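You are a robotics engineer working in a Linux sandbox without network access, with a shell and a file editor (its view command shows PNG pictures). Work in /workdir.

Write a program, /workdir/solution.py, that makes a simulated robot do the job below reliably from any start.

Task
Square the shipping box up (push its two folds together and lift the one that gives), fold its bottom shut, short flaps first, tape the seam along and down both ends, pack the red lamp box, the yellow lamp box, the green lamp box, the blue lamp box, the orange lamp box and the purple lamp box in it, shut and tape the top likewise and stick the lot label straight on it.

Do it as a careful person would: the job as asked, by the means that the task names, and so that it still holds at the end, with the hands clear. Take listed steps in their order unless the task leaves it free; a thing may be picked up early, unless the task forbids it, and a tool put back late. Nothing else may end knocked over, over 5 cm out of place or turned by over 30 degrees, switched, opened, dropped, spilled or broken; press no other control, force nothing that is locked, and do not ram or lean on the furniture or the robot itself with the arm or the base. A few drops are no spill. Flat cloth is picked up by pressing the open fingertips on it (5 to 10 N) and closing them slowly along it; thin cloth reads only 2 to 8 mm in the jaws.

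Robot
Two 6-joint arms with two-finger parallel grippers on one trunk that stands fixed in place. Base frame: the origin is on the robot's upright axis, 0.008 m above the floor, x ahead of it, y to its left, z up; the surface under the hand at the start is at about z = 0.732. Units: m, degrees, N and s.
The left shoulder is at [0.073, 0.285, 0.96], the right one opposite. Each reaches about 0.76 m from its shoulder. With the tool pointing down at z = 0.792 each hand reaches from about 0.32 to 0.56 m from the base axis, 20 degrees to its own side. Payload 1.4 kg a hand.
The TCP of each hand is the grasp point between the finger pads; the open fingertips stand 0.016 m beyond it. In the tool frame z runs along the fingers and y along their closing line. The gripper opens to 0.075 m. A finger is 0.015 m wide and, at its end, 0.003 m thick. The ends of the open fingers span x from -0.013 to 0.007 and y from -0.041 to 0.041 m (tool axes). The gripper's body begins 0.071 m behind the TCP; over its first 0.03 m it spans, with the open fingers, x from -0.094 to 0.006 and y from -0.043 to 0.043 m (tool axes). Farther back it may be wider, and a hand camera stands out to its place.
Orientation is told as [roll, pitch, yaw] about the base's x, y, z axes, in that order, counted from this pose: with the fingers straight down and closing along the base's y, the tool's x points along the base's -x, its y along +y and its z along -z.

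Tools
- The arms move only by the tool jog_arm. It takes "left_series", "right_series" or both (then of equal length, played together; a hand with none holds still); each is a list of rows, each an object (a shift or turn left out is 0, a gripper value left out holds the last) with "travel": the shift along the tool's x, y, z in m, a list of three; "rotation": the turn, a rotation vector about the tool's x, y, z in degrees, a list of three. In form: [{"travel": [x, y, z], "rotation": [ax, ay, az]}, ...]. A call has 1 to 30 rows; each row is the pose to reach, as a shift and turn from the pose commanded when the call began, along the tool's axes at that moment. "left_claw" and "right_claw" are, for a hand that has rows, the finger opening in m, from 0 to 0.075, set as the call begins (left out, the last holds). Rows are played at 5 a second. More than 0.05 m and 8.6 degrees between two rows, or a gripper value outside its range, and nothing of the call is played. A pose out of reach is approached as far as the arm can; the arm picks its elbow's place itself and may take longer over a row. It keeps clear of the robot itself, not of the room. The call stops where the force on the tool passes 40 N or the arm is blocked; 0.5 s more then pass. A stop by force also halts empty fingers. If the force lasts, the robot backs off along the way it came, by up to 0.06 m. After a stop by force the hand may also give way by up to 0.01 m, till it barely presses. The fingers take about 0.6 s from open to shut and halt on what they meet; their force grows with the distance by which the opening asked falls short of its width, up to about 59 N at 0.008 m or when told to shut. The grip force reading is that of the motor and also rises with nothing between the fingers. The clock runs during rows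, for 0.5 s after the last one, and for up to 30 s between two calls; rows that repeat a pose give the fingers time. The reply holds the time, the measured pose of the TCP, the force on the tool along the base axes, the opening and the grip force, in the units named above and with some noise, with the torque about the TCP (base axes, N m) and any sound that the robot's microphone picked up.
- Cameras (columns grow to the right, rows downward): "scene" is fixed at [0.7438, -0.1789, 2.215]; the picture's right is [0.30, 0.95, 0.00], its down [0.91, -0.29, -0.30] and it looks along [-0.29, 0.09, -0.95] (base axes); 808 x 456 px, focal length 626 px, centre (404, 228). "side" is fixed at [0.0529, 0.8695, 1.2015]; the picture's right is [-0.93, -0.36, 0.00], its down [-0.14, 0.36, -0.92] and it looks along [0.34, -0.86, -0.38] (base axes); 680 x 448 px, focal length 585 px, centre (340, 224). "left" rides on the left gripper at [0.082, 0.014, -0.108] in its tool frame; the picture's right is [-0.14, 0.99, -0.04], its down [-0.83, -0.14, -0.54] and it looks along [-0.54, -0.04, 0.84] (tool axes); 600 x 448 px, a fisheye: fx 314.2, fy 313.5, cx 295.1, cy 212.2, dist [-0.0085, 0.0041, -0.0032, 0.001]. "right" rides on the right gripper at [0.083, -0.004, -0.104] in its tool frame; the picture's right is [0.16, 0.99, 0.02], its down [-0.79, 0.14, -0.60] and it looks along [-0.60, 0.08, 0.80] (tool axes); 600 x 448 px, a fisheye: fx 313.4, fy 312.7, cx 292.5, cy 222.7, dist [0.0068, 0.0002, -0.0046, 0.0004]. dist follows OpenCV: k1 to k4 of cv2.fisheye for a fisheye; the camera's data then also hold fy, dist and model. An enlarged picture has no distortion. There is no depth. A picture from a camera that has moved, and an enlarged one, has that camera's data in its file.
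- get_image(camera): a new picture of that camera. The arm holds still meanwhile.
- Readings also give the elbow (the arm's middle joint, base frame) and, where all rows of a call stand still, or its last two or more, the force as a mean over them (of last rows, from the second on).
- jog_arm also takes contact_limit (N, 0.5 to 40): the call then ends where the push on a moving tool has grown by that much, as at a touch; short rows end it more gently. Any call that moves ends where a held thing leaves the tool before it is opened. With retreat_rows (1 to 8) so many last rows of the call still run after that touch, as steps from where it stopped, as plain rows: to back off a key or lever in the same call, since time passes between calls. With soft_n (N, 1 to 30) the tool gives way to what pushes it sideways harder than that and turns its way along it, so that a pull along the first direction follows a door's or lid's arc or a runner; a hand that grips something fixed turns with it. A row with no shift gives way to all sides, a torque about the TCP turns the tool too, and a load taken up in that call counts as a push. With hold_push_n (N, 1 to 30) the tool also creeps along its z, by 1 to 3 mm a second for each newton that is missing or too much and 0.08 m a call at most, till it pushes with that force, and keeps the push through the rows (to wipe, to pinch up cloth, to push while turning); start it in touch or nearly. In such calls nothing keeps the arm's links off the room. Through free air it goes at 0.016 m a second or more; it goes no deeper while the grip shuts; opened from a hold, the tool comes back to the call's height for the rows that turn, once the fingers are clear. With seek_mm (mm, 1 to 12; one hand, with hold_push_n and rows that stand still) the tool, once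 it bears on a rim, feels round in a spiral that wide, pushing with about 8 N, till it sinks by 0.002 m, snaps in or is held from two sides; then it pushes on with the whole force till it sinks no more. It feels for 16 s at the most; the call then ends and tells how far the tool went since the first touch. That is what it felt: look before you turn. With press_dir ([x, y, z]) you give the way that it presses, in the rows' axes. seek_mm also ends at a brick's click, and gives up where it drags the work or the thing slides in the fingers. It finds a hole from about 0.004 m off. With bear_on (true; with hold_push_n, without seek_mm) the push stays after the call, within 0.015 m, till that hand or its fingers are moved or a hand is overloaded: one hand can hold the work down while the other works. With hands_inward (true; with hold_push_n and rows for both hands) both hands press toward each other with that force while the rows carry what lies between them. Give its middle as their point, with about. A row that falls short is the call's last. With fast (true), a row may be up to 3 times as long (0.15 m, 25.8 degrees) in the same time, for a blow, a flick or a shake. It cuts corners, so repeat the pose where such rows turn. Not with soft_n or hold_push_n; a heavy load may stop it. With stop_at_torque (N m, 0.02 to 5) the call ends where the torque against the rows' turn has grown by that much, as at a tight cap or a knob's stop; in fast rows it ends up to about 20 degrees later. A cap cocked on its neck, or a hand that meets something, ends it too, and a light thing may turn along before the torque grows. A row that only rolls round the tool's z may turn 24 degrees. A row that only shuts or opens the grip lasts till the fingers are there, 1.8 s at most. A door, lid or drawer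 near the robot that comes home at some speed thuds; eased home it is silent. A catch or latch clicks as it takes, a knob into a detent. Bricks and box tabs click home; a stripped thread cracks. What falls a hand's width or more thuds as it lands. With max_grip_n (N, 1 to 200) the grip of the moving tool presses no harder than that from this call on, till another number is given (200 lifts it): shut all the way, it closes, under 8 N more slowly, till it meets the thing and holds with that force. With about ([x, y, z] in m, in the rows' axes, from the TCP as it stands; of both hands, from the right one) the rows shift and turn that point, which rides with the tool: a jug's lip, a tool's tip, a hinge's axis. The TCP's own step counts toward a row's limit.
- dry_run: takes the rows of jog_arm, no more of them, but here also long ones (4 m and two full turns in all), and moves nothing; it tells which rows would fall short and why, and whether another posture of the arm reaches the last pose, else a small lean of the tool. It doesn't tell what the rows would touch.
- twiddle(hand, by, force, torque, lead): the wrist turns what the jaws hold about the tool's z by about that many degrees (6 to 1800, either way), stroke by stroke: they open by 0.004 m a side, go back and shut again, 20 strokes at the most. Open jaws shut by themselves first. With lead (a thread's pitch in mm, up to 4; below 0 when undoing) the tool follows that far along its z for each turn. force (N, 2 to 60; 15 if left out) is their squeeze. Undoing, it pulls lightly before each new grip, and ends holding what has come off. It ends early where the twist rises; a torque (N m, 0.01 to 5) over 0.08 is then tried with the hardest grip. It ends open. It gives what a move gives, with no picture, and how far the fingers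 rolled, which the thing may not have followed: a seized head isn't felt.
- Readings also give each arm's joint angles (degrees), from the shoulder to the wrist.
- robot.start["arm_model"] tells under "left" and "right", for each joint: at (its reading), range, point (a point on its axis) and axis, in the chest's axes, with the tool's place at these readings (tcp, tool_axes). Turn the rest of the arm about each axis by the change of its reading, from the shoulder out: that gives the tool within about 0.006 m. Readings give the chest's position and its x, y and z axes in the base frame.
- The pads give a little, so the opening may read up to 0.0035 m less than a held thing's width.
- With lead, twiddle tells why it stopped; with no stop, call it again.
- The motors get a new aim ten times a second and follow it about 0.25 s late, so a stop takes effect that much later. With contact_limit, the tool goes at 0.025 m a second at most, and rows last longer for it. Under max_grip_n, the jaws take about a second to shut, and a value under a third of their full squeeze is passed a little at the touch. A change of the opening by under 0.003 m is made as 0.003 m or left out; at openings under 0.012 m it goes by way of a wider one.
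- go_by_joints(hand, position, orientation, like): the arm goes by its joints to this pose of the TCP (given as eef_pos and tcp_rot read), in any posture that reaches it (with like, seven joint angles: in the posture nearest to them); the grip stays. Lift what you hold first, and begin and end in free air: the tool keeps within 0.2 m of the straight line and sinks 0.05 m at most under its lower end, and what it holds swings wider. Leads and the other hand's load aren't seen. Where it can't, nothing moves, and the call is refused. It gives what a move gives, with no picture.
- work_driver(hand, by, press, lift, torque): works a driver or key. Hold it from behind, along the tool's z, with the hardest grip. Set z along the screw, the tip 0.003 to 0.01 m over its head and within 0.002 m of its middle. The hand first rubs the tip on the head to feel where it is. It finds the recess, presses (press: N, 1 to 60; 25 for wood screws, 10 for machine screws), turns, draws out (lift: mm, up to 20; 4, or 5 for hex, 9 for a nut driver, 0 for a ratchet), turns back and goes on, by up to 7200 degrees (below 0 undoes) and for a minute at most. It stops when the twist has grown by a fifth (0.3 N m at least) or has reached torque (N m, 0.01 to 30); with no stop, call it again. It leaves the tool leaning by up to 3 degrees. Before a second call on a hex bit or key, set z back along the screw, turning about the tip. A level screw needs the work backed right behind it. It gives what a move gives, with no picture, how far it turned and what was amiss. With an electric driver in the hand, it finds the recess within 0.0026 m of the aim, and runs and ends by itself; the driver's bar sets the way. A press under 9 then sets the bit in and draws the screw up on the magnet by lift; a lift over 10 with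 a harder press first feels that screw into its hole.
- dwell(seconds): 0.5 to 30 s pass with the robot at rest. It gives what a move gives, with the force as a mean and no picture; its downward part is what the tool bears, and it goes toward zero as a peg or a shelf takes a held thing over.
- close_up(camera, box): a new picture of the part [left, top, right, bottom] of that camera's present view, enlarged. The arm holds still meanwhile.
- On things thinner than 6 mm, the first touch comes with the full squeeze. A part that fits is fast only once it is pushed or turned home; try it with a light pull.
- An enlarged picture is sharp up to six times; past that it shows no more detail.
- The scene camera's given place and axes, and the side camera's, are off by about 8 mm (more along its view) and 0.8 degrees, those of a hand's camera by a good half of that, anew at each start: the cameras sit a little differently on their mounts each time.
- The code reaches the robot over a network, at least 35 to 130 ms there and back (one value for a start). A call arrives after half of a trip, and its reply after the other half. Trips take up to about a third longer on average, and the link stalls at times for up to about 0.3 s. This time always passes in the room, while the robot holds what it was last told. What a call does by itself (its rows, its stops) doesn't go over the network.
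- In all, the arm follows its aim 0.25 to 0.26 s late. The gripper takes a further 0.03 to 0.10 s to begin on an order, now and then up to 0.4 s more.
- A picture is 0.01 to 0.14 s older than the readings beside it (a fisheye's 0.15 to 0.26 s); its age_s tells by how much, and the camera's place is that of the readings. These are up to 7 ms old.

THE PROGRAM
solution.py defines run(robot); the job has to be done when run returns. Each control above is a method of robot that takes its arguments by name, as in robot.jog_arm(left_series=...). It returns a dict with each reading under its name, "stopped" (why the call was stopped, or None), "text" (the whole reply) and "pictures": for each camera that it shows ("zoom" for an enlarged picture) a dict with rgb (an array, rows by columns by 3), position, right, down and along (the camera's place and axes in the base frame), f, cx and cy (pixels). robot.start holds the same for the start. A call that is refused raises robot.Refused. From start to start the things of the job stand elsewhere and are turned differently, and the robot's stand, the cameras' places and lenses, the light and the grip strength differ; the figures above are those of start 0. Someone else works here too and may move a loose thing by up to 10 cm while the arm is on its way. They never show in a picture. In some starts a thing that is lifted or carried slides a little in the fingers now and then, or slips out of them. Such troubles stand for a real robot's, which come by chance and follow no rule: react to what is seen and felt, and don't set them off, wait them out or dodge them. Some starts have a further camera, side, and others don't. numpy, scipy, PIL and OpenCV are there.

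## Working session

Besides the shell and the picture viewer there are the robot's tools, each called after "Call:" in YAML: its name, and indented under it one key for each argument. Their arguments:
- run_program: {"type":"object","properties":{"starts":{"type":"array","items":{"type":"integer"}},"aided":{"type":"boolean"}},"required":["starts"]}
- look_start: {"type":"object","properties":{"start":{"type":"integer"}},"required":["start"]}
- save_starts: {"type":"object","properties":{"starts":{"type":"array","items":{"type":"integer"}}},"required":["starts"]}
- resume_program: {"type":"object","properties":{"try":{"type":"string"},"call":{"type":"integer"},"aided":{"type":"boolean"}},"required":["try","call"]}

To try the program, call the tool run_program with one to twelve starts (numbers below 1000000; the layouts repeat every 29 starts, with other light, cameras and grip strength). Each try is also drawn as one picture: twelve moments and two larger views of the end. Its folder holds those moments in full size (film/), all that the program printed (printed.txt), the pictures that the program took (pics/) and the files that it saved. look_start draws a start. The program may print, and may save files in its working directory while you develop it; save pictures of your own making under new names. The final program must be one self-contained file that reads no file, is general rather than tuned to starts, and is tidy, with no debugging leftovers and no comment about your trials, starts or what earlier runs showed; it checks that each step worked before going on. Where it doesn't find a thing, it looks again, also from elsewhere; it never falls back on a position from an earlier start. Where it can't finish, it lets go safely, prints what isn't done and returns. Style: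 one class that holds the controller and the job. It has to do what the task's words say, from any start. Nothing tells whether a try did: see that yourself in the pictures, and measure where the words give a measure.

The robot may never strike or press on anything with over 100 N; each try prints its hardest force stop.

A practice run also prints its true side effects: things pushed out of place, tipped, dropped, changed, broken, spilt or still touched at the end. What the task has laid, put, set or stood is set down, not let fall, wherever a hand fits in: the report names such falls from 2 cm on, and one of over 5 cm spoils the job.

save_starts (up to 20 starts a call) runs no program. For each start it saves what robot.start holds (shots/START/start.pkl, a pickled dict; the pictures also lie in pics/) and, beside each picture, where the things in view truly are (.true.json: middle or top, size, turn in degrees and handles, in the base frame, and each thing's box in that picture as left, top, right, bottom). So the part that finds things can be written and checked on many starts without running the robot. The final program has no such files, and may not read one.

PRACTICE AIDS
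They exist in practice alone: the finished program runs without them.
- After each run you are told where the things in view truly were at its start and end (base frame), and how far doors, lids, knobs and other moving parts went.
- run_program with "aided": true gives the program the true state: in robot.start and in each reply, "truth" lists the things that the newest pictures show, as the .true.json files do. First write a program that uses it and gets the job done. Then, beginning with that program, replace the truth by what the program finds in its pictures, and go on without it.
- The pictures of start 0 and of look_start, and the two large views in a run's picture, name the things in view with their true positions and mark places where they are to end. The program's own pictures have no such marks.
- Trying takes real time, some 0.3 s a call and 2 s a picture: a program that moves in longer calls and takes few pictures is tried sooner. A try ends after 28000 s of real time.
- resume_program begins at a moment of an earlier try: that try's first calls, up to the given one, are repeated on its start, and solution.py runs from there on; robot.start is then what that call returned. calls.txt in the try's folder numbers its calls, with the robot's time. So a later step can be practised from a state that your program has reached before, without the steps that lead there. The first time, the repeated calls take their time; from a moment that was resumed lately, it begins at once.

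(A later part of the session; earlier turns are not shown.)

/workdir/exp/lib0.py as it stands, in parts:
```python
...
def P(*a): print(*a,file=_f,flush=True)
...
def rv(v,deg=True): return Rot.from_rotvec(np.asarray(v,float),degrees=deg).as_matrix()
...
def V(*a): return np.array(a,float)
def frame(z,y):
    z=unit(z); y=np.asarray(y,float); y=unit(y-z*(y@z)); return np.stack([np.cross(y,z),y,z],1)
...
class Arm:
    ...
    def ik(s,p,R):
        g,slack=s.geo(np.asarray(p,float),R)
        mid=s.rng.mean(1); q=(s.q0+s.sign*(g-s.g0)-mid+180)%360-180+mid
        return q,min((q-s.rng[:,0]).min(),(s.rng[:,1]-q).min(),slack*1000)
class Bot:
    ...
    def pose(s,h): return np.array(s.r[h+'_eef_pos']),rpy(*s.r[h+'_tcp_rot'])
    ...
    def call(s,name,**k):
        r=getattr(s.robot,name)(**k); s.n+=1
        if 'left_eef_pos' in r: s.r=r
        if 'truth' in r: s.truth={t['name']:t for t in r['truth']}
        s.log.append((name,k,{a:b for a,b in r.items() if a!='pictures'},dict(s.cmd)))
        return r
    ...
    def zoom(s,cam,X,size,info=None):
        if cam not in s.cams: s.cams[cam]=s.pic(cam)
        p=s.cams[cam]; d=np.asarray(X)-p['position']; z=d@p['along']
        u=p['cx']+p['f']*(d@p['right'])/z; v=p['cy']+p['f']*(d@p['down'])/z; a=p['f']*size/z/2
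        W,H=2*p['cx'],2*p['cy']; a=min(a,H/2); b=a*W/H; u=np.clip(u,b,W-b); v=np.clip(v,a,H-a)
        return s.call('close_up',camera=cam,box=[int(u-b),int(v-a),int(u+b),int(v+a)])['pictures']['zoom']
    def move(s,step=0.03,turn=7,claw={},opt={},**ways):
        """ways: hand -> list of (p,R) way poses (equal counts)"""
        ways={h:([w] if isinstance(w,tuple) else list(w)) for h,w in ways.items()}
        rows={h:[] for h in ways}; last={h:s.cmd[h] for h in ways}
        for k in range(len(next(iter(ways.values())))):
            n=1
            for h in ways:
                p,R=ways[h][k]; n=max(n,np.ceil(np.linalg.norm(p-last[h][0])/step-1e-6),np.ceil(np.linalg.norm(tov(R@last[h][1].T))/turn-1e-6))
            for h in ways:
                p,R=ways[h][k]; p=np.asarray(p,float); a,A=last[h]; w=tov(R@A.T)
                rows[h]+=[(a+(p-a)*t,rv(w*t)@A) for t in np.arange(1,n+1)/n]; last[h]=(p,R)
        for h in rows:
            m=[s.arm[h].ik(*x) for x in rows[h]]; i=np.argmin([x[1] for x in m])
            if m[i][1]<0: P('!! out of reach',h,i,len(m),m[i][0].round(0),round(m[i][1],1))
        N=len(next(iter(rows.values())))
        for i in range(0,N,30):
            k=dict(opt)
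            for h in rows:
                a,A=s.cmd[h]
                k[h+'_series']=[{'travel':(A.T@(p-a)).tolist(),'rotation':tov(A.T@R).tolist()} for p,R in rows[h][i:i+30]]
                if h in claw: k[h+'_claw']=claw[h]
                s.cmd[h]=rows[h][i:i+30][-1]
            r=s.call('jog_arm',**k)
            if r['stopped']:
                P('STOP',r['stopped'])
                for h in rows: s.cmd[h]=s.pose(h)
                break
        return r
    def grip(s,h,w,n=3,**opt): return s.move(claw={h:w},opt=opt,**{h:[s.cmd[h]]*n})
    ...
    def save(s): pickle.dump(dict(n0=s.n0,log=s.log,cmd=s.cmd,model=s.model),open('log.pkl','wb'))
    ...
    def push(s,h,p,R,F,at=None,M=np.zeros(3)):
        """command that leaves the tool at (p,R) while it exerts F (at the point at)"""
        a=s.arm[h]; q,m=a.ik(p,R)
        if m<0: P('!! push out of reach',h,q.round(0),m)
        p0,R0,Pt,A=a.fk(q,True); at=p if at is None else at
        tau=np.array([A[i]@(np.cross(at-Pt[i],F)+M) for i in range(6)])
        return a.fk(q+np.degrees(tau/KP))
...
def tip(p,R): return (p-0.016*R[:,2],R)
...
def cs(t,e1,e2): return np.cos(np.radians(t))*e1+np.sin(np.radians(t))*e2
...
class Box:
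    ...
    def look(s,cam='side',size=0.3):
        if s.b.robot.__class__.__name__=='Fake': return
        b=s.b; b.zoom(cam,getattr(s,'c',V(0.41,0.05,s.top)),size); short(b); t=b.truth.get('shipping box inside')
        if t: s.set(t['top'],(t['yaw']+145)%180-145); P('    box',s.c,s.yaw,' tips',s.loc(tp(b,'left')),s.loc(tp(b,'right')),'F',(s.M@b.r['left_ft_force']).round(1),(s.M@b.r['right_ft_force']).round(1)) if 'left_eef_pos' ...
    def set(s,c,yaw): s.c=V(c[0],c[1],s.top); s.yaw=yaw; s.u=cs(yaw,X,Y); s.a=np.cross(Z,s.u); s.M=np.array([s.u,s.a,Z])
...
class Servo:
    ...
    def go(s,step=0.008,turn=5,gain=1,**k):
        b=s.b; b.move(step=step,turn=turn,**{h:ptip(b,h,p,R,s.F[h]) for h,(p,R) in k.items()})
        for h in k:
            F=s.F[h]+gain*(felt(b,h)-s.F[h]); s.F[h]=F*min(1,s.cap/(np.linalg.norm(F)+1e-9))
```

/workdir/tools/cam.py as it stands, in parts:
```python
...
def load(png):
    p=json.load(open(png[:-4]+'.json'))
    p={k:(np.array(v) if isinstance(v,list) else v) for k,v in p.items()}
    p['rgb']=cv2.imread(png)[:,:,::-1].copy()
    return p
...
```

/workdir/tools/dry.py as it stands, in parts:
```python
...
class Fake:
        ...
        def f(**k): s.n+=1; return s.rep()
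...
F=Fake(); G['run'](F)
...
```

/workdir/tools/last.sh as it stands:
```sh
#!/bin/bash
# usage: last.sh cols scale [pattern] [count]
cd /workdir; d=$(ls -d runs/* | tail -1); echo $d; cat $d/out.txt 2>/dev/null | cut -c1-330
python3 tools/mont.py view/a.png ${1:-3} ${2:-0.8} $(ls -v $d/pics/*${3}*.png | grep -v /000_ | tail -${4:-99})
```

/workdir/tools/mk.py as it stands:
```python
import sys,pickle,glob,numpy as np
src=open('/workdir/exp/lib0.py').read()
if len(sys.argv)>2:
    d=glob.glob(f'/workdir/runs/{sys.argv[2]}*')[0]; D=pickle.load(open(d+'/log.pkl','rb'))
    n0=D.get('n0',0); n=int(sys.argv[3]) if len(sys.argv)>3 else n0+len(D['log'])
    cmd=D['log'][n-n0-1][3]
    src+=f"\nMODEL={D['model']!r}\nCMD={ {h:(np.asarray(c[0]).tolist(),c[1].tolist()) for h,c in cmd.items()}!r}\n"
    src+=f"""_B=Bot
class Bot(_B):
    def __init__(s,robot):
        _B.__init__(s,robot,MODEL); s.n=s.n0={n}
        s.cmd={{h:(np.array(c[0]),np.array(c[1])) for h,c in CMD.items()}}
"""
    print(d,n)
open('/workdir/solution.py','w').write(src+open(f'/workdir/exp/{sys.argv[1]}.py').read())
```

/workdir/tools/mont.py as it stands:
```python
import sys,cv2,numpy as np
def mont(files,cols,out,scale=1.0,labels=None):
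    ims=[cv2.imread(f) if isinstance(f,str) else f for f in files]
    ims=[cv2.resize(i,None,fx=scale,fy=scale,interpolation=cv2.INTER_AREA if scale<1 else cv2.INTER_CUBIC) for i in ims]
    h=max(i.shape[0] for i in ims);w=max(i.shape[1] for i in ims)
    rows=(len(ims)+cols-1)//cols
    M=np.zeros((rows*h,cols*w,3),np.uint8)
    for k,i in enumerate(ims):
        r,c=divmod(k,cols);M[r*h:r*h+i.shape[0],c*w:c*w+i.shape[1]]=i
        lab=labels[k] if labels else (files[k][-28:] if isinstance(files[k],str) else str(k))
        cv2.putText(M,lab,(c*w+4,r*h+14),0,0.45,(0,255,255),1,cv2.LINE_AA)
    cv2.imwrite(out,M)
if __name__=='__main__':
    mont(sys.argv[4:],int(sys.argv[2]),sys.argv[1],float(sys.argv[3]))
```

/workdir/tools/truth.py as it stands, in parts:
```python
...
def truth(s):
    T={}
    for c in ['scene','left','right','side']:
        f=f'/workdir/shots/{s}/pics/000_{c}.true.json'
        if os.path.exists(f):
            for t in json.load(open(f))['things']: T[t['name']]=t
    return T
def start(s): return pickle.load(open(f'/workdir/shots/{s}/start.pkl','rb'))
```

View /workdir/view/a.png

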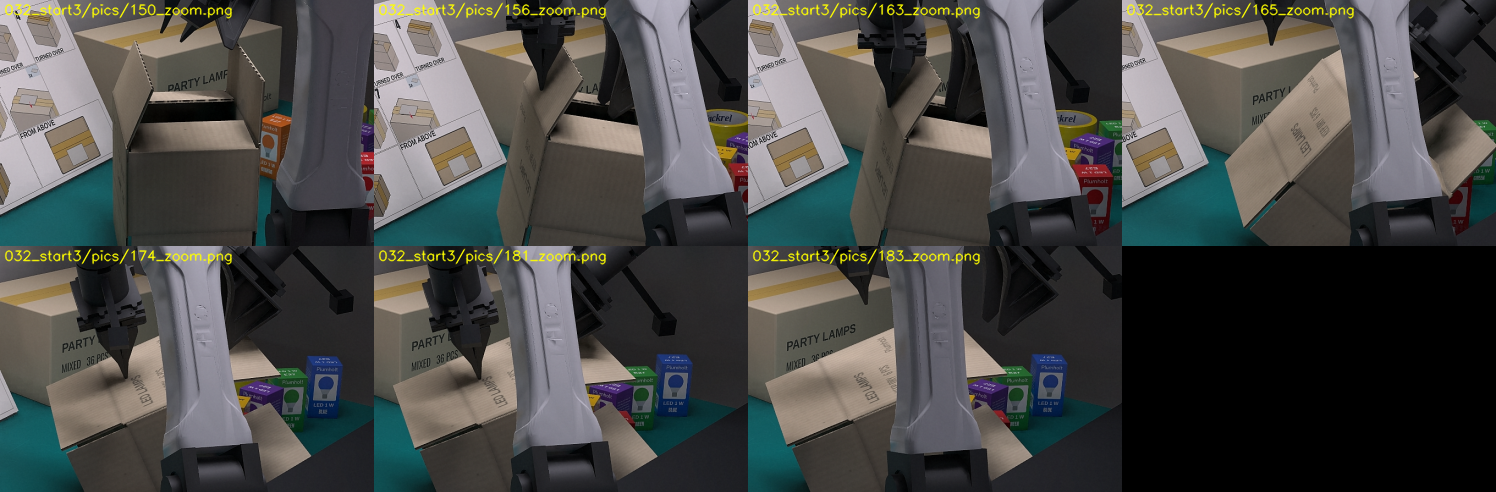

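```bash
cd /workdir && python3 -c "
import sys,pickle; sys.path[:0]=['exp']
from lib0 import *
for run,k in(('031',slice(9,13)),('032',slice(0,4))):
  D=pickle.load(open(f'runs/{run}_start3/log.pkl','rb'))
  for n,k,r,cmd in D['log'][k]:
    if n=='jog_arm': print(n,list(k)[:3],r['text'][:330].replace('\n',' | '),'\n   cmd',cmd['left'][0],cmd['right'][0],r['left_eef_pos'],r['right_eef_pos'])
print(r['text'],list(r))
"
```

```text
jog_arm ['left_series'] clock: 153.9 | left_eef_pos: [0.4263, 0.1425, 0.9355] | left_tcp_rot: [53.0, -15.6, -69.0] | left_ft_force: [-0.6, -0.6, 0.4] | left_ft_torque: [-0.2, 0.52, 0.04] | left_gripper_width: 0.0087 | left_grasp_force: 8.1 | left_joint angles: [41.5, 9.0, 0.0, 123.6, 6.0, 129.3, -35.0] | left_elbow: [0.1062, 0.2589, 1.2209] | right_eef_pos: [0.4092, -0. 
   cmd [0.4135 0.1392 0.9164] [ 0.43   -0.0142  0.9051] [0.4263, 0.1425, 0.9355] [0.4092, -0.008, 0.9102]
jog_arm ['left_series'] clock: 155.1 | left_eef_pos: [0.4216, 0.144, 0.936] | left_tcp_rot: [62.9, -12.8, -72.4] | left_ft_force: [5.4, -2.9, 7.6] | left_ft_torque: [-0.5, 1.51, 0.62] | left_gripper_width: 0.0104 | left_grasp_force: 16.5 | left_joint angles: [44.6, 9.6, 0.0, 131.2, -9.5, 137.8, -42.6] | left_elbow: [0.1062, 0.255, 1.22] | right_eef_pos: [0.3978, -0.0091 
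   cmd [0.4089 0.1456 0.9145] [ 0.43   -0.0142  0.9051] [0.4216, 0.144, 0.936] [0.3978, -0.0091, 0.9113]
jog_arm ['right_series'] clock: 157.5 | left_eef_pos: [0.4255, 0.1264, 0.9429] | left_tcp_rot: [64.4, -18.4, -74.1] | left_ft_force: [0.6, -0.6, 2.0] | left_ft_torque: [-0.21, 0.19, 0.06] | left_gripper_width: 0.0077 | left_grasp_force: 3.6 | left_joint angles: [45.8, 9.5, 0.0, 131.1, -13.8, 136.9, -41.2] | left_elbow: [0.104, 0.254, 1.2199] | right_eef_pos: [0.409, -0.0 
   cmd [0.4089 0.1456 0.9145] [ 0.3136 -0.0679  1.0178] [0.4255, 0.1264, 0.9429] [0.409, -0.0391, 1.0121]
jog_arm ['left_series', 'left_claw'] clock: 159.5 | left_eef_pos: [0.4344, 0.1302, 0.9602] | left_tcp_rot: [29.1, -27.6, -64.8] | left_ft_force: [-3.6, 2.2, -2.0] | left_ft_torque: [0.02, -0.11, 0.01] | left_gripper_width: 0.0218 | left_grasp_force: 0.0 | left_joint angles: [31.7, 6.1, 0.0, 110.2, 25.7, 100.7, -29.5] | left_elbow: [0.1009, 0.275, 1.222] | right_eef_pos: [0.409, -0.0 
   cmd [0.4236 0.1416 0.9346] [ 0.409  -0.0391  1.0121] [0.4344, 0.1302, 0.9602] [0.409, -0.0391, 1.0121]
jog_arm ['left_series'] clock: 161.3 | left_eef_pos: [0.3909, 0.1122, 1.0466] | left_tcp_rot: [28.3, -27.2, -64.6] | left_ft_force: [-1.3, 1.7, -3.3] | left_ft_torque: [-0.06, -0.04, 0.01] | left_gripper_width: 0.0218 | left_grasp_force: 0.0 | left_joint angles: [38.4, 0.5, 0.0, 95.8, 47.6, 104.3, -23.9] | left_elbow: [0.0782, 0.286, 1.2241] | right_eef_pos: [0.4091, -0 
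   cmd [0.3871 0.1154 1.0266] [ 0.409  -0.0391  1.0121] [0.3909, 0.1122, 1.0466] [0.4091, -0.0392, 1.0121]
taken ['stopped', 'text', 'taken', 'truth']
```

```bash
cd /workdir && python3 - <<'E'
s=open('/workdir/exp/lib0.py').read()
s=s.replace("        for i in range(0,N,30):\n            k=dict(opt)","        i=-30\n        while i+30<N:\n            i+=30; k=dict(opt)")
s=s.replace("""                for h in rows: s.cmd[h]=s.pose(h)
                break""","""                for h in s.arm: s.cmd[h]=s.pose(h)
                if 'held thing' not in r['stopped']: break
                k=int(r['stopped'].split()[3]); i+=k-1
                return s.move(step,turn,claw,opt,**{h:rows[h][i:] for h in rows})""")
open('/workdir/exp/lib0.py','w').write(s)
E
python3 tools/mk.py e20 031 114
```

```text
/workdir/runs/031_start3 114
```

Call:
resume_program:
  try: "031_start3"
  call: 114
  aided: true

```text
start 3: the program ran to its end; ended at 196 s after 36 calls; force stops 0; side effects: none; picture: runs/033_start3/film.png
truly, at the start (base frame, m): shipping box middle [0.472, 0.069, 0.735], turned -88.0 degrees; red lamp box middle [0.316, -0.224, 0.777], turned 42.0 degrees; shipping box inside top [0.423, 0.068, 0.811], turned -88.0 degrees; yellow lamp box middle [0.383, -0.257, 0.777], turned -160.0 degrees; green lamp box middle [0.384, -0.418, 0.777], turned -133.0 degrees; blue lamp box middle [0.371, -0.509, 0.777], turned 38.0 degrees; orange lamp box middle [0.493, -0.281, 0.777], turned 177.0 degrees; purple lamp box middle [0.378, -0.332, 0.777], turned -2.0 degrees; lot label middle [0.499, 0.501, 0.808], turned -67.0 degrees; shipping box front bottom flap middle [0.379, 0.066, 0.735], turned to 0.0 degrees (shut 90.0, open 0.0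); shipping box back bottom flap middle [0.383, -0.083, 0.744], turned to 0.0 degrees (shut 90.0, open 0.0); shipping box left bottom flap middle [0.382, 0.102, 0.741], turned to 0.0 degrees (shut 90.0, open 0.0); shipping box back wall middle [0.477, -0.081, 0.744], turned to 178.0 degrees (shut 90.0, open 0.0); shipping box left wall middle [0.471, 0.104, 0.741], turned to 2.0 degrees (shut 90.0, open 0.0); shipping box back top flap middle [0.57, -0.078, 0.744], turned to 0.0 degrees (shut 90.0, open 0.0); shipping box left top flap middle [0.561, 0.107, 0.741], turned to 0.0 degrees (shut 90.0, open 0.0)
truly, at the end (base frame, m): shipping box middle [0.291, -0.059, 0.864], turned -56.0 degrees; red lamp box middle [0.316, -0.224, 0.777], turned 42.0 degrees; shipping box inside top [0.354, -0.016, 0.914], turned -56.0 degrees; yellow lamp box middle [0.383, -0.257, 0.777], turned -160.0 degrees; green lamp box middle [0.384, -0.418, 0.777], turned -133.0 degrees; blue lamp box middle [0.371, -0.509, 0.777], turned 38.0 degrees; orange lamp box middle [0.493, -0.281, 0.777], turned 177.0 degrees; purple lamp box middle [0.378, -0.332, 0.777], turned -2.0 degrees; lot label middle [0.499, 0.501, 0.808], turned -67.0 degrees; shipping box front bottom flap middle [0.29, -0.059, 0.958], turned to -0.2 degrees (shut 90.0, open 0.0); shipping box back bottom flap middle [0.402, 0.024, 0.955], turned to 22.2 degrees (shut 90.0, open 0.0); shipping box back wall middle [0.414, 0.033, 0.864], turned to 87.8 degrees (shut 90.0, open 0.0); shipping box right bottom flap middle [0.393, -0.076, 0.925], turned to 77.2 degrees (shut 90.0, open 0.0); shipping box left bottom flap middle [0.312, 0.049, 0.918], turned to 87.8 degrees (shut 90.0, open 0.0); shipping box left wall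 middle [0.289, 0.079, 0.864], turned to 92.2 degrees (shut 90.0, open 0.0); shipping box right wall middle [0.415, -0.105, 0.864], turned to 92.2 degrees (shut 90.0, open 0.0)
truly, parts that move: shipping box front bottom flap turns from 90 (shut) to 0 (open) degrees: 0 at the start, -13.3 to 1.4 on the way, -0.2 at the end; shipping box back bottom flap turns from 90 (shut) to 0 (open) degrees: 0 at the start, 0 to 48.4 on the way, 22.2 at the end; shipping box left bottom flap turns from 90 (shut) to 0 (open) degrees: 0 at the start, 0 to 88.7 on the way, 87.8 at the end; shipping box back wall turns from 90 (shut) to 0 (open) degrees: 178 at the start, 87.5 to 178 on the way, 87.8 at the end; shipping box left wall turns from 90 (shut) to 0 (open) degrees: 2 at the start, 2 to 92.4 on the way, 92.2 at the end; shipping box back top flap turns from 90 (shut) to 0 (open) degrees: 0 at the start, -1.5 to 0 on the way, -1.4 at the end; shipping box left top flap turns from 90 (shut) to 0 (open) degrees: 0 at the start, 0 to 0 on the way, 0 at the end; shipping box right bottom flap turns from 90 (shut) to 0 (open) degrees: 109.5 at the start, 76.3 to 109.5 on the way, 77.2 at the end
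```

```bash
cd /workdir && tools/last.sh 4 0.55 zoom 7
```

```text
runs/033_start3
STOP stopped in row 6 (left hand): the held thing left the tool; the commanded pose is now the measured one
  [120] [0.342, -0.037, 0.864] -62.0 90 th [92.4, 87.6] bb=21.4 fb=-1.2 lb=88.0 rb=76.3
    box [ 0.41   -0.001   0.9205] -62.0  tips [-0.1105  0.0409  0.0843] [ 0.0151 -0.0962  0.0969] F [2.4 2.7 0.9] [-0.8  1.7  1.4]
!! out of reach left 11 12 [ 33.  58.  14.  95.  83. -28.] -14.1
!! push out of reach left [ 34.  58.  14.  95.  83. -27.] -8.166566640027018
!! out of reach left 0 3 [ 33.  58.  14.  95.  83. -28.] -9.3
      al 20 F [ 3.7  0.2 -4.9] [-0.9  8.3 -8.6]
!! push out of reach left [ 35.  58.  14.  95.  83. -26.] -6.55448281136762
!! out of reach left 0 4 [ 34.  57.  16.  93.  83. -27.] -4.5
      al 30 F [ 4.5  0.  -6.2] [-0.9  8.3 -8.6]
      al 40 F [ 3.4 -0.7 -7.2] [-0.9  8.4 -8.5]
      al 50 F [ 2.8 -2.1 -8.3] [-0.9  8.4 -8.6]
  [126] [0.328, -0.044, 0.864] -65.0 90 th [87.6, 92.4] bb=21.9 fb=0.0 lb=88.0 rb=76.4
    box [ 0.397  -0.011   0.9205] -65.0  tips [0.0126 0.0654 0.0514] [ 0.0009 -0.0847  0.0223] F [6.  5.8 3.3] [ 1.5 -2.8 -1.1]
      al 60 F [  3.1  -3.7 -10.3] [-1.3  8.2 -8.6]
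      al 70 F [  3.2  -4.6 -10.6] [-1.3  8.2 -8.7]
      al 80 F [  3.1  -5.  -10.5] [-1.3  8.2 -8.7]
      al 90 F [  3.2  -4.6 -10.6] [-1.3  8.2 -8.7]
      al 95 F [  3.4  -3.9 -10.8] [-1.3  8.2 -8.7]
  [132] [0.321, -0.048, 0.864] -63.0 90 th [87.5, 92.4] bb=23.6 fb=0.5 ft=4.6 lb=88.1 rb=77.1
    box [ 0.39   -0.014   0.9205] -63.0  tips [0.0188 0.069  0.0312] [ 0.0012 -0.0837  0.0172] F [-1.5  6.7  8.9] [-0.7 -3.5  0.8]
!! out of reach left 9 10 [ 37.  57.  14.  95.  84. -25.] -7.2
  [134] [0.298, -0.054, 0.864] -58.0 90 th [87.6, 92.4] bb=22.8 fb=0.7 lb=88.0 rb=77.2
    box [ 0.363  -0.014   0.9205] -58.0  tips [0.0131 0.0891 0.0863] [ 0.0026 -0.1091  0.0517] F [-6.5 -4.1 -3.5] [ 0.6  3.3 -0.1]
!! out of reach left 4 10 [ 28.  61.  14.  99.  70. -26.] -11.1
      al 0 F [ 1.5 -1.4 -6.2] [-0.5  8.3 -8.6]
      al 10 F [ 2.  -1.8 -8.8] [-0.5  8.3 -8.6]
      al 20 F [ 1.7 -2.  -8.2] [-0.5  8.4 -8.6]
      al 30 F [ 1.2 -1.9 -7. ] [-0.4  8.4 -8.6]
      al 40 F [ 1.1 -1.9 -6.7] [-0.5  8.4 -8.6]
      al 50 F [ 1.2 -2.  -6.9] [-0.5  8.4 -8.5]
  [142] [0.295, -0.056, 0.864] -58.0 90 th [87.8, 92.2] bb=22.2 bt=-1.4 fb=1.4 lb=87.8 rb=77.2
    box [ 0.36   -0.015   0.9205] -58.0  tips [ 0.0048  0.0861 -0.0189] [ 0.0009 -0.0491  0.0795] F [-1.1 -0.4 -0.7] [-1.3 -1.1 -0.2]
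      al 60 F [ 1.2 -2.  -7. ] [-0.5  8.4 -8.5]
      al 70 F [ 1.3 -2.  -7.2] [-0.5  8.5 -8.5]
      al 80 F [ 1.3 -2.  -7.2] [-0.6  8.5 -8.5]
      al 90 F [ 1.4 -2.  -7.3] [-0.6  8.6 -8.4]
      al 95 F [ 1.5 -2.  -7.4] [-0.7  8.6 -8.4]
  [148] [0.295, -0.056, 0.864] -58.0 90 th [87.8, 92.2] bb=22.2 bt=-1.4 fb=0.4 lb=87.8 rb=77.2
    box [ 0.36   -0.015   0.9205] -58.0  tips [ 0.0047  0.0857 -0.0191] [-0.0026 -0.0258  0.0489] F [-0.7 -0.5  0. ] [-0.6  2.2  1.9]
!! out of reach left 13 14 [ 26.  54.  21.  99.  70. -29.] -11.4
  [150] [0.291, -0.059, 0.864] -56.0 90 th [87.8, 92.2] bb=22.2 fb=-0.2 lb=87.8 rb=77.2
    box [ 0.354  -0.016   0.9205] -56.0  tips [-0.0295  0.1236  0.0738] [-0.0011 -0.0794  0.1075] F [5.8 4.3 2.9] [-0.  -0.4 -0.5]
```

View /workdir/view/a.png

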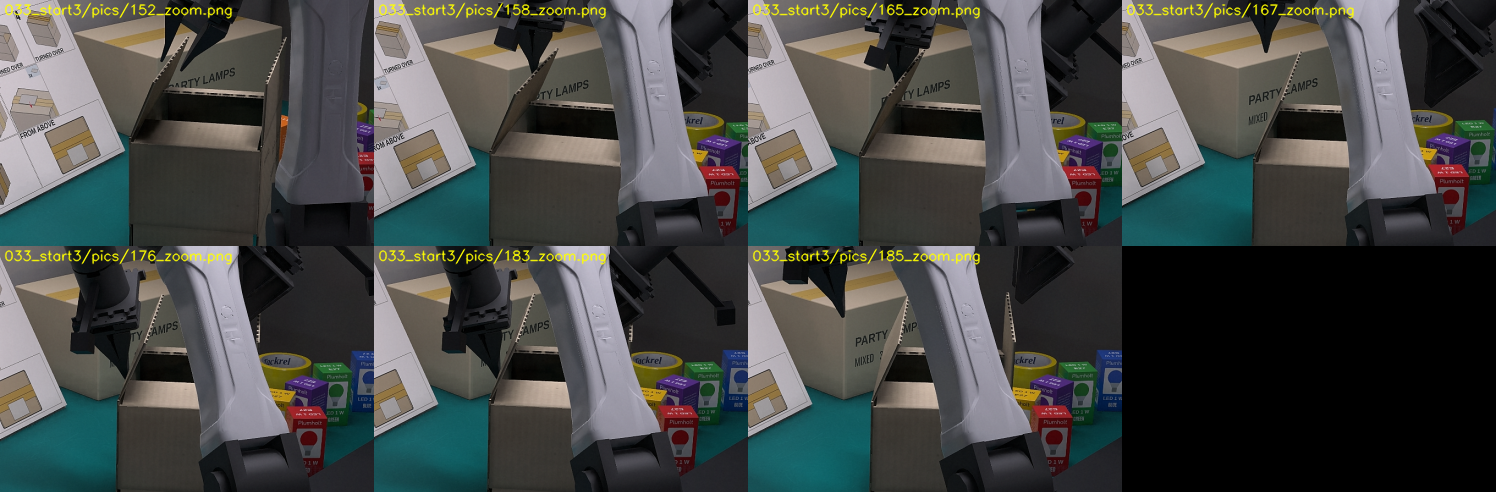

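```bash
cd /workdir
python3 - <<'E'
s=open('/workdir/exp/lib0.py').read()
s=s.replace("""                for h in s.arm: s.cmd[h]=s.pose(h)
                if 'held""","""                s.call('dwell',seconds=0.8)
                for h in s.arm: s.cmd[h]=s.pose(h)
                if 'held""")
open('/workdir/exp/lib0.py','w').write(s)
E
cat > /tmp/k.py <<'E'
import sys; sys.path[:0]=['/workdir/tools','/workdir/exp']
from lib0 import *; import truth as T
S=T.start(3); A={h:Arm(S['arm_model'][h]) for h in('left','right')}
for side in(1,-1):
 for cx in(0.42,0.46):
  for cy,yaw in((0,-90),(0,-75),(0,-55),(-0.04,-55),(0.04,-55)):
    o=[]
    for sk in(35,50,65):
        u=cs(yaw,X,Y);a=np.cross(Z,u);c=V(cx,cy,0.925); m=[]
        for h,s in(('left',-1),('right',1)):
            for t,r in((5,0),(45,0),(80,.05)):
                R=rv(u*t*side)@frame(-cs(sk,Z,s*u),-s*a); m.append(A[h].ik(*tip(c+s*0.07*u+side*0.077*a+r*cs(t,Z,-side*a),R))[1])
        o.append(' '.join('%4.0f'%x for x in m))
    print(side,cx,'%5.2f'%cy,yaw,' | '.join(o))
E
python3 /tmp/k.py
```

```text
1 0.42  0.00 -90   31   48   14   31   48   14 |   42   45   10   42   45   10 |   26   34   10   26   34   10
1 0.42  0.00 -75   46   48   16    9   35   17 |   49   40    7   12   30   18 |   35   36    2    9   21   20
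1 0.42  0.00 -55   58   47   29  -47   15   23 |   54   33   12  -61    2   16 |   39   24    0  -82  -29  -58
1 0.42 -0.04 -55   58   54   27  -36    9   20 |   57   39   17  -54   -8    6 |   41   28    5  -77  -43  -18
1 0.42  0.04 -55   57   41   23  -60   20   25 |   52   29    8  -70   10   21 |   38   20   -4  -88  -14   -3
1 0.46  0.00 -90   22   46   17   22   46   17 |   35   44   15   35   44   15 |   26   32   15   26   32   15
1 0.46  0.00 -75   40   56   18  -24   33   21 |   48   49   11  -19   29   24 |   34   45    7  -21   20   18
1 0.46  0.00 -55   55   54   29  -82   13   23 |   63   41   15  -98   -1   14 |   48   32    4 -121  -32  -55
1 0.46 -0.04 -55   55   61   32  -72    7   20 |   66   46   19  -92  -10    5 |   50   36    8 -116  -45  -32
1 0.46  0.04 -55   54   48   23  -95   18   25 |   59   36   11 -107    7   20 |   47   28    1 -127  -20  -12
-1 0.42  0.00 -90   37  -14  -67   37  -14  -67 |   41    1  -66   41    1  -66 |   26   16  -52   26   16  -52
-1 0.42  0.00 -75   50   14  -62   21  -45 -109 |   48   25  -34   22  -32  -83 |   33   20    2   19  -26  -69
-1 0.42  0.00 -55   60   37    5   -3  -59 -156 |   42   37    9  -13  -55 -142 |   25   26   19  -28  -60 -119
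-1 0.42 -0.04 -55   60   39    6   -4  -53 -140 |   47   42   14  -16  -56 -128 |   31   30   18  -32  -62 -109
-1 0.42  0.04 -55   54   35  -15   -2  -76 -174 |   37   33    5  -10  -65 -157 |   21   24   15  -25  -58 -132
-1 0.46  0.00 -90   33  -34 -104   33  -34 -104 |   40  -10  -70   40  -10  -70 |   25    9  -64   25    9  -64
-1 0.46  0.00 -75   47    5  -62   15  -45 -147 |   50   25  -56   16  -46 -122 |   39   19    2   12  -48  -89
-1 0.46  0.00 -55   59   36  -11  -14  -95 -192 |   48   36    8  -29  -90 -179 |   32   35   20  -47  -79 -158
-1 0.46 -0.04 -55   58   38    6  -14  -82 -177 |   54   40   12  -29  -80 -167 |   37   38   24  -51  -72 -148
-1 0.46  0.04 -55   58   34  -27  -17 -111 -210 |   44   32    5  -31 -102 -194 |   28   33   14  -43  -89 -170
```

```bash
cd /workdir && cat > exp/e21.py <<'E'
def run(robot):
    b=Bot(robot); T=0.733
    B=Box(b,T+0.1875); B.set((0.403,0.049),-54.3); u,a=B.u,B.a
    global EXTRA; EXTRA=lambda pose:([],[(B(0,0,-0.09),rv(Z*B.yaw),V(.114,.079,.093))])
    SG={'left':-1,'right':1}
    def st(h,x,r,t,off=0,F=0,m=0,sk=52,side=1,tt=None):
        """tips astride a long flap bent by t, at radius r; off: toward its outer side"""
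        s=SG[h]; R=rv(B.u*(t if tt is None else tt)*side)@frame(-cs(sk,Z,s*B.u),-s*B.a); p=B(s*x,side*0.077,0)+r*cs(t,Z,-side*B.a)+off*cs(t-90,Z,-side*B.a)
        return b.push(h,*tip(p,R),-F*Z,p,m*side*B.u)
    RL=frame(-cs(50,Z,-u),a); RR=rv(u*30)@frame(-cs(25,Z,u),-u)
    b.move(left=[tip(B(-0.15,0,0.05),RL),st('left',0.12,0.1,0,sk=35)],right=[tip(B(0.075,0,0.04),RR),tip(B(0.15,-0.1,0.1),RR)],step=0.02,claw={'left':0.04,'right':0.04}); B.look()
    b.move(left=[st('left',0.04,0.1,0,sk=35),st('left',0.04,0.045,0,sk=35)]); b.grip('left',0)
    c0,y0=B.c,B.yaw; W=[]
    for t in np.linspace(0,1,6): B.set(c0+(V(0.43,0,0)-c0)*t,y0+(-90-y0)*t); W.append(st('left',0.04,0.045,0,sk=35))
    b.move(left=W,step=0.012,turn=4); b.grip('left',0.04)
    b.move(left=[st('left',0.07,0.1,0,tt=10)]); B.look()
    b.move(left=[st('left',0.07,0.1,0,tt=10)],right=[st('right',0.07,0.1,0,tt=10)]); B.look()
    def both(*L,**k): b.move(**{h:[st(h,**x) for x in L] for h in SG},step=0.012,turn=5,**k); B.look()
    both(dict(x=0.07,r=0.025,t=0,off=0.003),dict(x=0.07,r=-0.008,t=0,off=0.006,F=4))
    both(*[dict(x=0.07,r=-0.008,t=0,F=4)]*3,claw={'left':0.012,'right':0.012})
    both(*[dict(x=0.07,r=-0.006,t=t,F=3,m=0.2) for t in(15,30)])
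    both(*[dict(x=0.07,r=0,t=t,F=2,m=0.2) for t in(45,58)])
    b.zoom('scene',B.c,0.35)
    b.save()
E
python3 tools/mk.py e21 030 101 && python3 tools/dry.py 3 | awk '$3<30||$5<30||$7<5||$8<5'
```

```text
/workdir/runs/030_start3 101
4 arms 134 lamps 207 margin 4 20 [ 23.  54.  28.  83.  58. -62.] [ 13.  17.  77.  68.  56. -24.]
5 arms 128 lamps 207 margin 4 20 [ 23.  54.  28.  83.  58. -62.] [ 13.  17.  77.  68.  56. -24.]
```

Call:
resume_program:
  try: "030_start3"
  call: 101
  aided: true

```text
start 3: the program ran to its end; ended at 166 s after 21 calls; force stops 0; side effects: small carton back is still touched; small carton back bottom is still touched; small carton right bottom is still touched; small carton left bottom is still touched; picture: runs/034_start3/film.png
truly, at the start (base frame, m): shipping box middle [0.472, 0.069, 0.735], turned -88.0 degrees; red lamp box middle [0.316, -0.224, 0.777], turned 42.0 degrees; shipping box inside top [0.423, 0.068, 0.811], turned -88.0 degrees; yellow lamp box middle [0.383, -0.257, 0.777], turned -160.0 degrees; green lamp box middle [0.384, -0.418, 0.777], turned -133.0 degrees; blue lamp box middle [0.371, -0.509, 0.777], turned 38.0 degrees; orange lamp box middle [0.493, -0.281, 0.777], turned 177.0 degrees; purple lamp box middle [0.378, -0.332, 0.777], turned -2.0 degrees; lot label middle [0.499, 0.501, 0.808], turned -67.0 degrees; shipping box front bottom flap middle [0.379, 0.066, 0.735], turned to 0.0 degrees (shut 90.0, open 0.0); shipping box back bottom flap middle [0.383, -0.083, 0.744], turned to 0.0 degrees (shut 90.0, open 0.0); shipping box left bottom flap middle [0.382, 0.102, 0.741], turned to 0.0 degrees (shut 90.0, open 0.0); shipping box back wall middle [0.477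, -0.081, 0.744], turned to 178.0 degrees (shut 90.0, open 0.0); shipping box left wall middle [0.471, 0.104, 0.741], turned to 2.0 degrees (shut 90.0, open 0.0); shipping box back top flap middle [0.57, -0.078, 0.744], turned to 0.0 degrees (shut 90.0, open 0.0); shipping box left top flap middle [0.561, 0.107, 0.741], turned to 0.0 degrees (shut 90.0, open 0.0)
truly, at the end (base frame, m): shipping box middle [0.354, -0.015, 0.865], turned -82.0 degrees; red lamp box middle [0.316, -0.224, 0.777], turned 42.0 degrees; shipping box inside top [0.43, -0.004, 0.914], turned -82.0 degrees; yellow lamp box middle [0.383, -0.257, 0.777], turned -160.0 degrees; green lamp box middle [0.384, -0.418, 0.777], turned -133.0 degrees; blue lamp box middle [0.371, -0.509, 0.777], turned 38.0 degrees; orange lamp box middle [0.493, -0.281, 0.777], turned 177.0 degrees; purple lamp box middle [0.378, -0.332, 0.777], turned -2.0 degrees; lot label middle [0.499, 0.501, 0.808], turned -67.0 degrees; shipping box right bottom flap middle [0.442, -0.081, 0.912], turned to 97.1 degrees (shut 90.0, open 0.0); shipping box left bottom flap middle [0.419, 0.065, 0.918], turned to 89.2 degrees (shut 90.0, open 0.0); shipping box back bottom flap middle [0.477, -0.004, 0.944], turned to 51.7 degrees (shut 90.0, open 0.0); shipping box right wall middle [0.446, -0.118, 0.864], turned to 87.4 degrees (shut 90.0, open 0.0); shipping box left wall middle [0.415, 0.104, 0.865], turned to 87.4 degrees (shut 90.0, open 0.0); shipping box back wall middle [0.507, 0.0, 0.865], turned to 92.6 degrees (shut 90.0, open 0.0); shipping box front bottom flap middle [0.354, -0.015, 0.959], turned to 0.3 degrees (shut 90.0, open 0.0)
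truly, parts that move: shipping box front bottom flap turns from 90 (shut) to 0 (open) degrees: 0 at the start, -0.5 to 0.3 on the way, 0.3 at the end; shipping box back bottom flap turns from 90 (shut) to 0 (open) degrees: 0 at the start, -0.1 to 51.7 on the way, 51.7 at the end; shipping box left bottom flap turns from 90 (shut) to 0 (open) degrees: 0 at the start, 0 to 93.2 on the way, 89.2 at the end; shipping box back wall turns from 90 (shut) to 0 (open) degrees: 178 at the start, 90.8 to 178 on the way, 92.6 at the end; shipping box left wall turns from 90 (shut) to 0 (open) degrees: 2 at the start, 2 to 89.2 on the way, 87.4 at the end; shipping box back top flap turns from 90 (shut) to 0 (open) degrees: 0 at the start, 0 to 0.7 on the way, 0.7 at the end; shipping box left top flap turns from 90 (shut) to 0 (open) degrees: 0 at the start, 0 to 0.2 on the way, 0.2 at the end; shipping box right bottom flap turns from 90 (shut) to 0 (open) degrees: 112.2 at the start, 59 to 112.2 on the way, 97.1 at the end
```

```bash
cd /workdir && tools/last.sh 4 0.6 zoom 8
```

```text
runs/034_start3
  [104] [0.364, -0.007, 0.864] -62.0 90 th [87.4, 87.4] bb=0.4 fb=0.3 lb=57.0 rb=59.1
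    box [0.432  0.029  0.9205] -62.0  tips [-0.1604  0.0415  0.0993] [ 0.1301 -0.0938  0.0971] F [-1.  -3.8 -1.9] [-1.   0.9 -1.2]
  [110] [0.37, -0.012, 0.864] -89.0 90 th [89.1, 89.1] bb=0.9 fb=0.3 lb=56.9 rb=59.0 rt=-0.0
  [112] [0.37, -0.012, 0.864] -89.0 90 th [89.1, 90.9] bb=0.9 fb=0.3 lb=56.9 rb=59.0 rt=-0.0
  [114] [0.37, -0.012, 0.864] -88.0 90 th [89.0, 89.0] bb=-0.1 fb=0.3 lb=93.1 lt=0.2 rb=93.4
  [116] [0.363, -0.013, 0.864] -88.0 90 th [91.3, 88.7] bb=5.3 fb=0.3 lb=93.2 rb=95.1 rt=-0.0
  [118] [0.357, -0.011, 0.864] -86.0 90 th [87.4, 92.6] bb=25.3 lb=84.7 rb=101.7 rt=-0.0
    box [ 0.434  -0.006   0.9205] -86.0  tips [-0.0719  0.0852 -0.0093] [0.0712 0.075  0.0004] F [-0.   3.8  2.4] [1.7 2.5 4.8]
  [120] [0.354, -0.015, 0.865] -82.0 90 th [87.4, 87.4] bb=51.7 fb=0.3 lb=89.2 rb=97.2
    box [ 0.43   -0.004   0.9205] -82.0  tips [-0.07    0.086  -0.0124] [0.0719 0.0715 0.0067] F [0.5 1.5 0.8] [-0.  -0.8  4.6]
```

View /workdir/view/a.png

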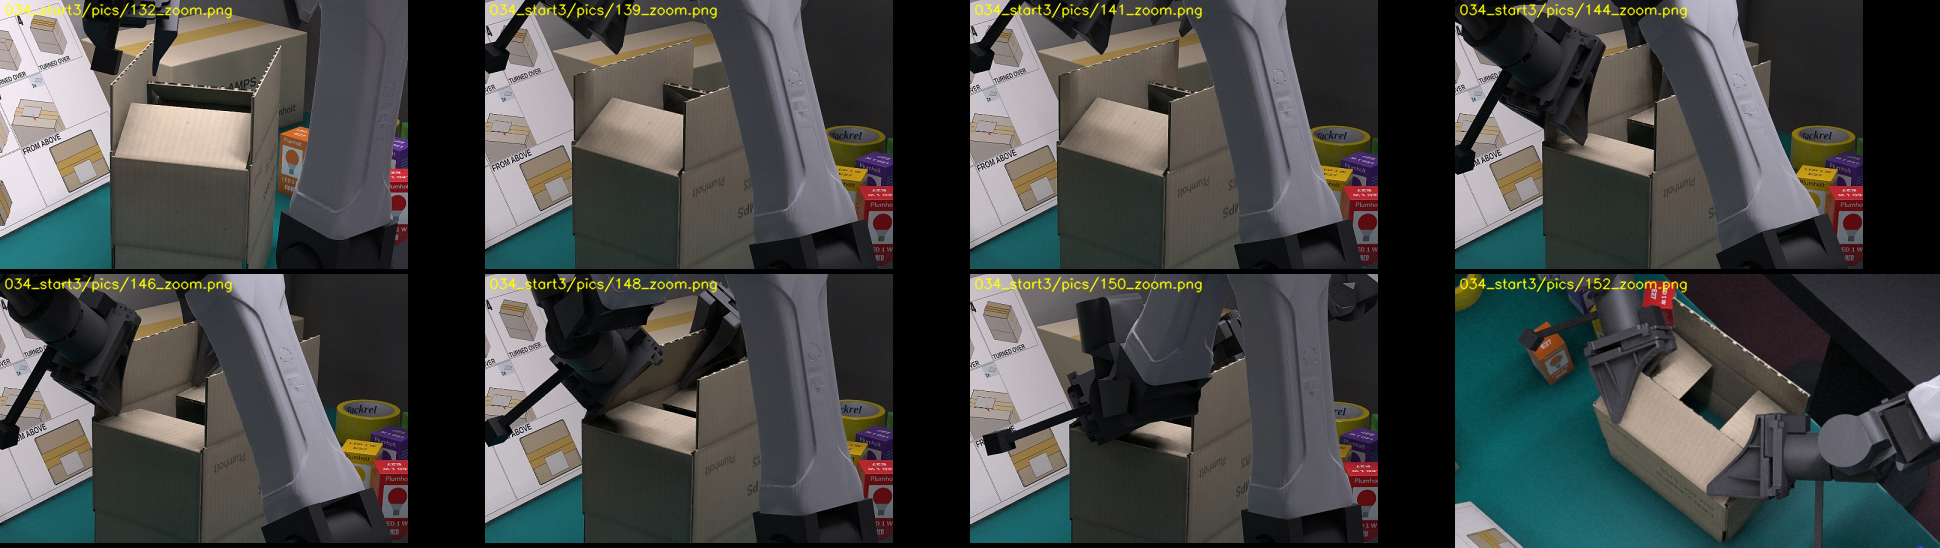

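```bash
cd /workdir && python3 - <<'E'
s=open('/workdir/exp/lib0.py').read()
s=s.replace("""t=b.truth.get('shipping box inside')
""","""t=b.truth.get('shipping box inside'); f=b.truth.get('shipping box')
        if f and not t: y=(f['yaw']+145)%180-145; t=dict(yaw=y,top=V(*f['centre'])+0.077*s.sign*cs(y+90,X,Y))
""")
open('/workdir/exp/lib0.py','w').write(s)
E
cat > exp/e22.py <<'E'
def run(robot):
    b=Bot(robot); T=0.733
    B=Box(b,T+0.1875); B.set((0.433,-0.004),-83.5)
    global EXTRA; EXTRA=lambda pose:([],[(B(0,0,-0.09),rv(Z*B.yaw),V(.114,.079,.093))])
    SG={'left':-1,'right':1}
    def st(h,x,r,t,off=0,F=0,m=0,sk=52,side=1,tt=None):
        s=SG[h]; R=rv(B.u*(t if tt is None else tt)*side)@frame(-cs(sk,Z,s*B.u),-s*B.a); p=B(s*x,side*0.077,0)+r*cs(t,Z,-side*B.a)+off*cs(t-90,Z,-side*B.a)
        return b.push(h,*tip(p,R),-F*Z,p,m*side*B.u)
    for h in('left','right'):
        b.move(**{h:[st(h,0.07,0.003,48)]*2+[st(h,0.08,0.048,48)]},claw={h:0.026},step=0.012); B.look(); b.grip(h,0.004)
    def both(*L,**k): b.move(**{h:[st(h,**x) for x in L] for h in SG},step=0.012,turn=5,**k); B.look()
    both(*[dict(x=0.08,r=0.048,t=t,F=3,tt=min(t,78)) for t in(60,75,84)])
    both(*[dict(x=0.08,r=0.048,t=t) for t in(70,55,45)])
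    both(*[dict(x=0.08,r=0.048,t=45)]*2,dict(x=0.14,r=0.09,t=45),claw={'left':0.03,'right':0.03})
    u,a=B.u,B.a
    RL=rv(u*-8)@frame(-cs(40,Z,-u),a); RR=frame(-cs(45,Z,-a),-u); S=Servo(b); K=B(0,-0.077,0); W=B(0,0.083,-0.02)
    b.move(left=[tip(B(-0.1,0.11,0.06),RL),tip(B(0,0.11,0.04),RL),tip(B(0,0.1,-0.02),RL)],right=[tip(B(0.14,-0.06,0.12),RR),tip(B(0.05,-0.11,0.11),RR),tip(B(0,-0.1,0.06),RR)],step=0.02,claw={'left':0,'right':0.05})
    for al in(0,10,20,30,40,50,60,70,80,90,95):
        n=cs(al+90,Z,a); S.go(left=(W,RL),right=(K+0.06*cs(al,Z,a)-0.003*n,RR)); P('      al',al,'F',(B.M@S.F['left']).round(1),(B.M@S.F['right']).round(1))
        if al in(50,95): B.look()
    b.move(left=[tip(B(0,0.11,0.0),RL),tip(B(-0.1,0.11,0.06),RL)],right=[tip(B(0,-0.06,0.06),RR)]*2,step=0.012); B.look('scene')
    b.save()
E
python3 tools/mk.py e22 034 120 && python3 tools/dry.py 3 | awk '$3<30||$5<30||$7<5||$8<5'
```

```text
/workdir/runs/034_start3 120
8 arms 100 lamps 150 margin -34 37 [ 23.  70.  14.  80.  52. -52.] [ 57.   3. 105.  39. 123.  41.]
9 arms 91 lamps 216 margin 2 49 [ 24.  57.  39.  67.  53. -51.] [ 55.   6. 103.  38. 122.  38.]
20 arms 73 lamps 203 margin -18 51 [ 12.  61.  14.  97.  50. -65.] [ 52.   8. 100.  37. 120.  36.]
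```

Call:
resume_program:
  try: "034_start3"
  call: 120
  aided: true

```text
start 3: the program ran to its end; ended at 209 s after 38 calls; force stops 0; side effects: none; picture: runs/035_start3/film.png
truly, at the start (base frame, m): shipping box middle [0.472, 0.069, 0.735], turned -88.0 degrees; red lamp box middle [0.316, -0.224, 0.777], turned 42.0 degrees; shipping box inside top [0.423, 0.068, 0.811], turned -88.0 degrees; yellow lamp box middle [0.383, -0.257, 0.777], turned -160.0 degrees; green lamp box middle [0.384, -0.418, 0.777], turned -133.0 degrees; blue lamp box middle [0.371, -0.509, 0.777], turned 38.0 degrees; orange lamp box middle [0.493, -0.281, 0.777], turned 177.0 degrees; purple lamp box middle [0.378, -0.332, 0.777], turned -2.0 degrees; lot label middle [0.499, 0.501, 0.808], turned -67.0 degrees; shipping box front bottom flap middle [0.379, 0.066, 0.735], turned to 0.0 degrees (shut 90.0, open 0.0); shipping box back bottom flap middle [0.383, -0.083, 0.744], turned to 0.0 degrees (shut 90.0, open 0.0); shipping box left bottom flap middle [0.382, 0.102, 0.741], turned to 0.0 degrees (shut 90.0, open 0.0); shipping box back wall middle [0.477, -0.081, 0.744], turned to 178.0 degrees (shut 90.0, open 0.0); shipping box left wall middle [0.471, 0.104, 0.741], turned to 2.0 degrees (shut 90.0, open 0.0); shipping box back top flap middle [0.57, -0.078, 0.744], turned to 0.0 degrees (shut 90.0, open 0.0); shipping box left top flap middle [0.561, 0.107, 0.741], turned to 0.0 degrees (shut 90.0, open 0.0)
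truly, at the end (base frame, m): shipping box middle [0.317, -0.034, 0.864], turned -83.0 degrees; red lamp box middle [0.316, -0.224, 0.777], turned 42.0 degrees; yellow lamp box middle [0.383, -0.257, 0.777], turned -160.0 degrees; green lamp box middle [0.384, -0.418, 0.777], turned -133.0 degrees; blue lamp box middle [0.371, -0.509, 0.777], turned 38.0 degrees; orange lamp box middle [0.493, -0.281, 0.777], turned 177.0 degrees; purple lamp box middle [0.378, -0.332, 0.777], turned -2.0 degrees; lot label middle [0.499, 0.501, 0.808], turned -67.0 degrees; shipping box back bottom flap middle [0.45, -0.025, 0.952], turned to 32.0 degrees (shut 90.0, open 0.0); shipping box front bottom flap middle [0.306, -0.036, 0.956], turned to -17.7 degrees (shut 90.0, open 0.0); shipping box back wall middle [0.471, -0.022, 0.864], turned to 92.6 degrees (shut 90.0, open 0.0); shipping box right bottom flap middle [0.404, -0.101, 0.917], turned to 88.3 degrees (shut 90.0, open 0.0); shipping box left bottom flap middle [0.384, 0.045, 0.922], turned to 80.9 degrees (shut 90.0, open 0.0); shipping box right wall middle [0.407, -0.139, 0.864], turned to 87.4 degrees (shut 90.0, open 0.0); shipping box left wall middle [0.381, 0.083, 0.864], turned to 87.4 degrees (shut 90.0, open 0.0); shipping box back top flap middle [0.47, -0.023, 0.771], turned to 0.8 degrees (shut 90.0, open 0.0)
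truly, parts that move: shipping box front bottom flap turns from 90 (shut) to 0 (open) degrees: 0 at the start, -41.7 to 0.3 on the way, -17.7 at the end; shipping box back bottom flap turns from 90 (shut) to 0 (open) degrees: 0 at the start, -0.1 to 68.7 on the way, 32 at the end; shipping box left bottom flap turns from 90 (shut) to 0 (open) degrees: 0 at the start, 0 to 93.2 on the way, 80.9 at the end; shipping box back wall turns from 90 (shut) to 0 (open) degrees: 178 at the start, 90.8 to 178 on the way, 92.6 at the end; shipping box left wall turns from 90 (shut) to 0 (open) degrees: 2 at the start, 2 to 89.2 on the way, 87.4 at the end; shipping box back top flap turns from 90 (shut) to 0 (open) degrees: 0 at the start, 0 to 0.8 on the way, 0.8 at the end; shipping box left top flap turns from 90 (shut) to 0 (open) degrees: 0 at the start, 0 to 0.2 on the way, 0.2 at the end; shipping box right bottom flap turns from 90 (shut) to 0 (open) degrees: 112.2 at the start, 59 to 112.2 on the way, 88.3 at the end
```

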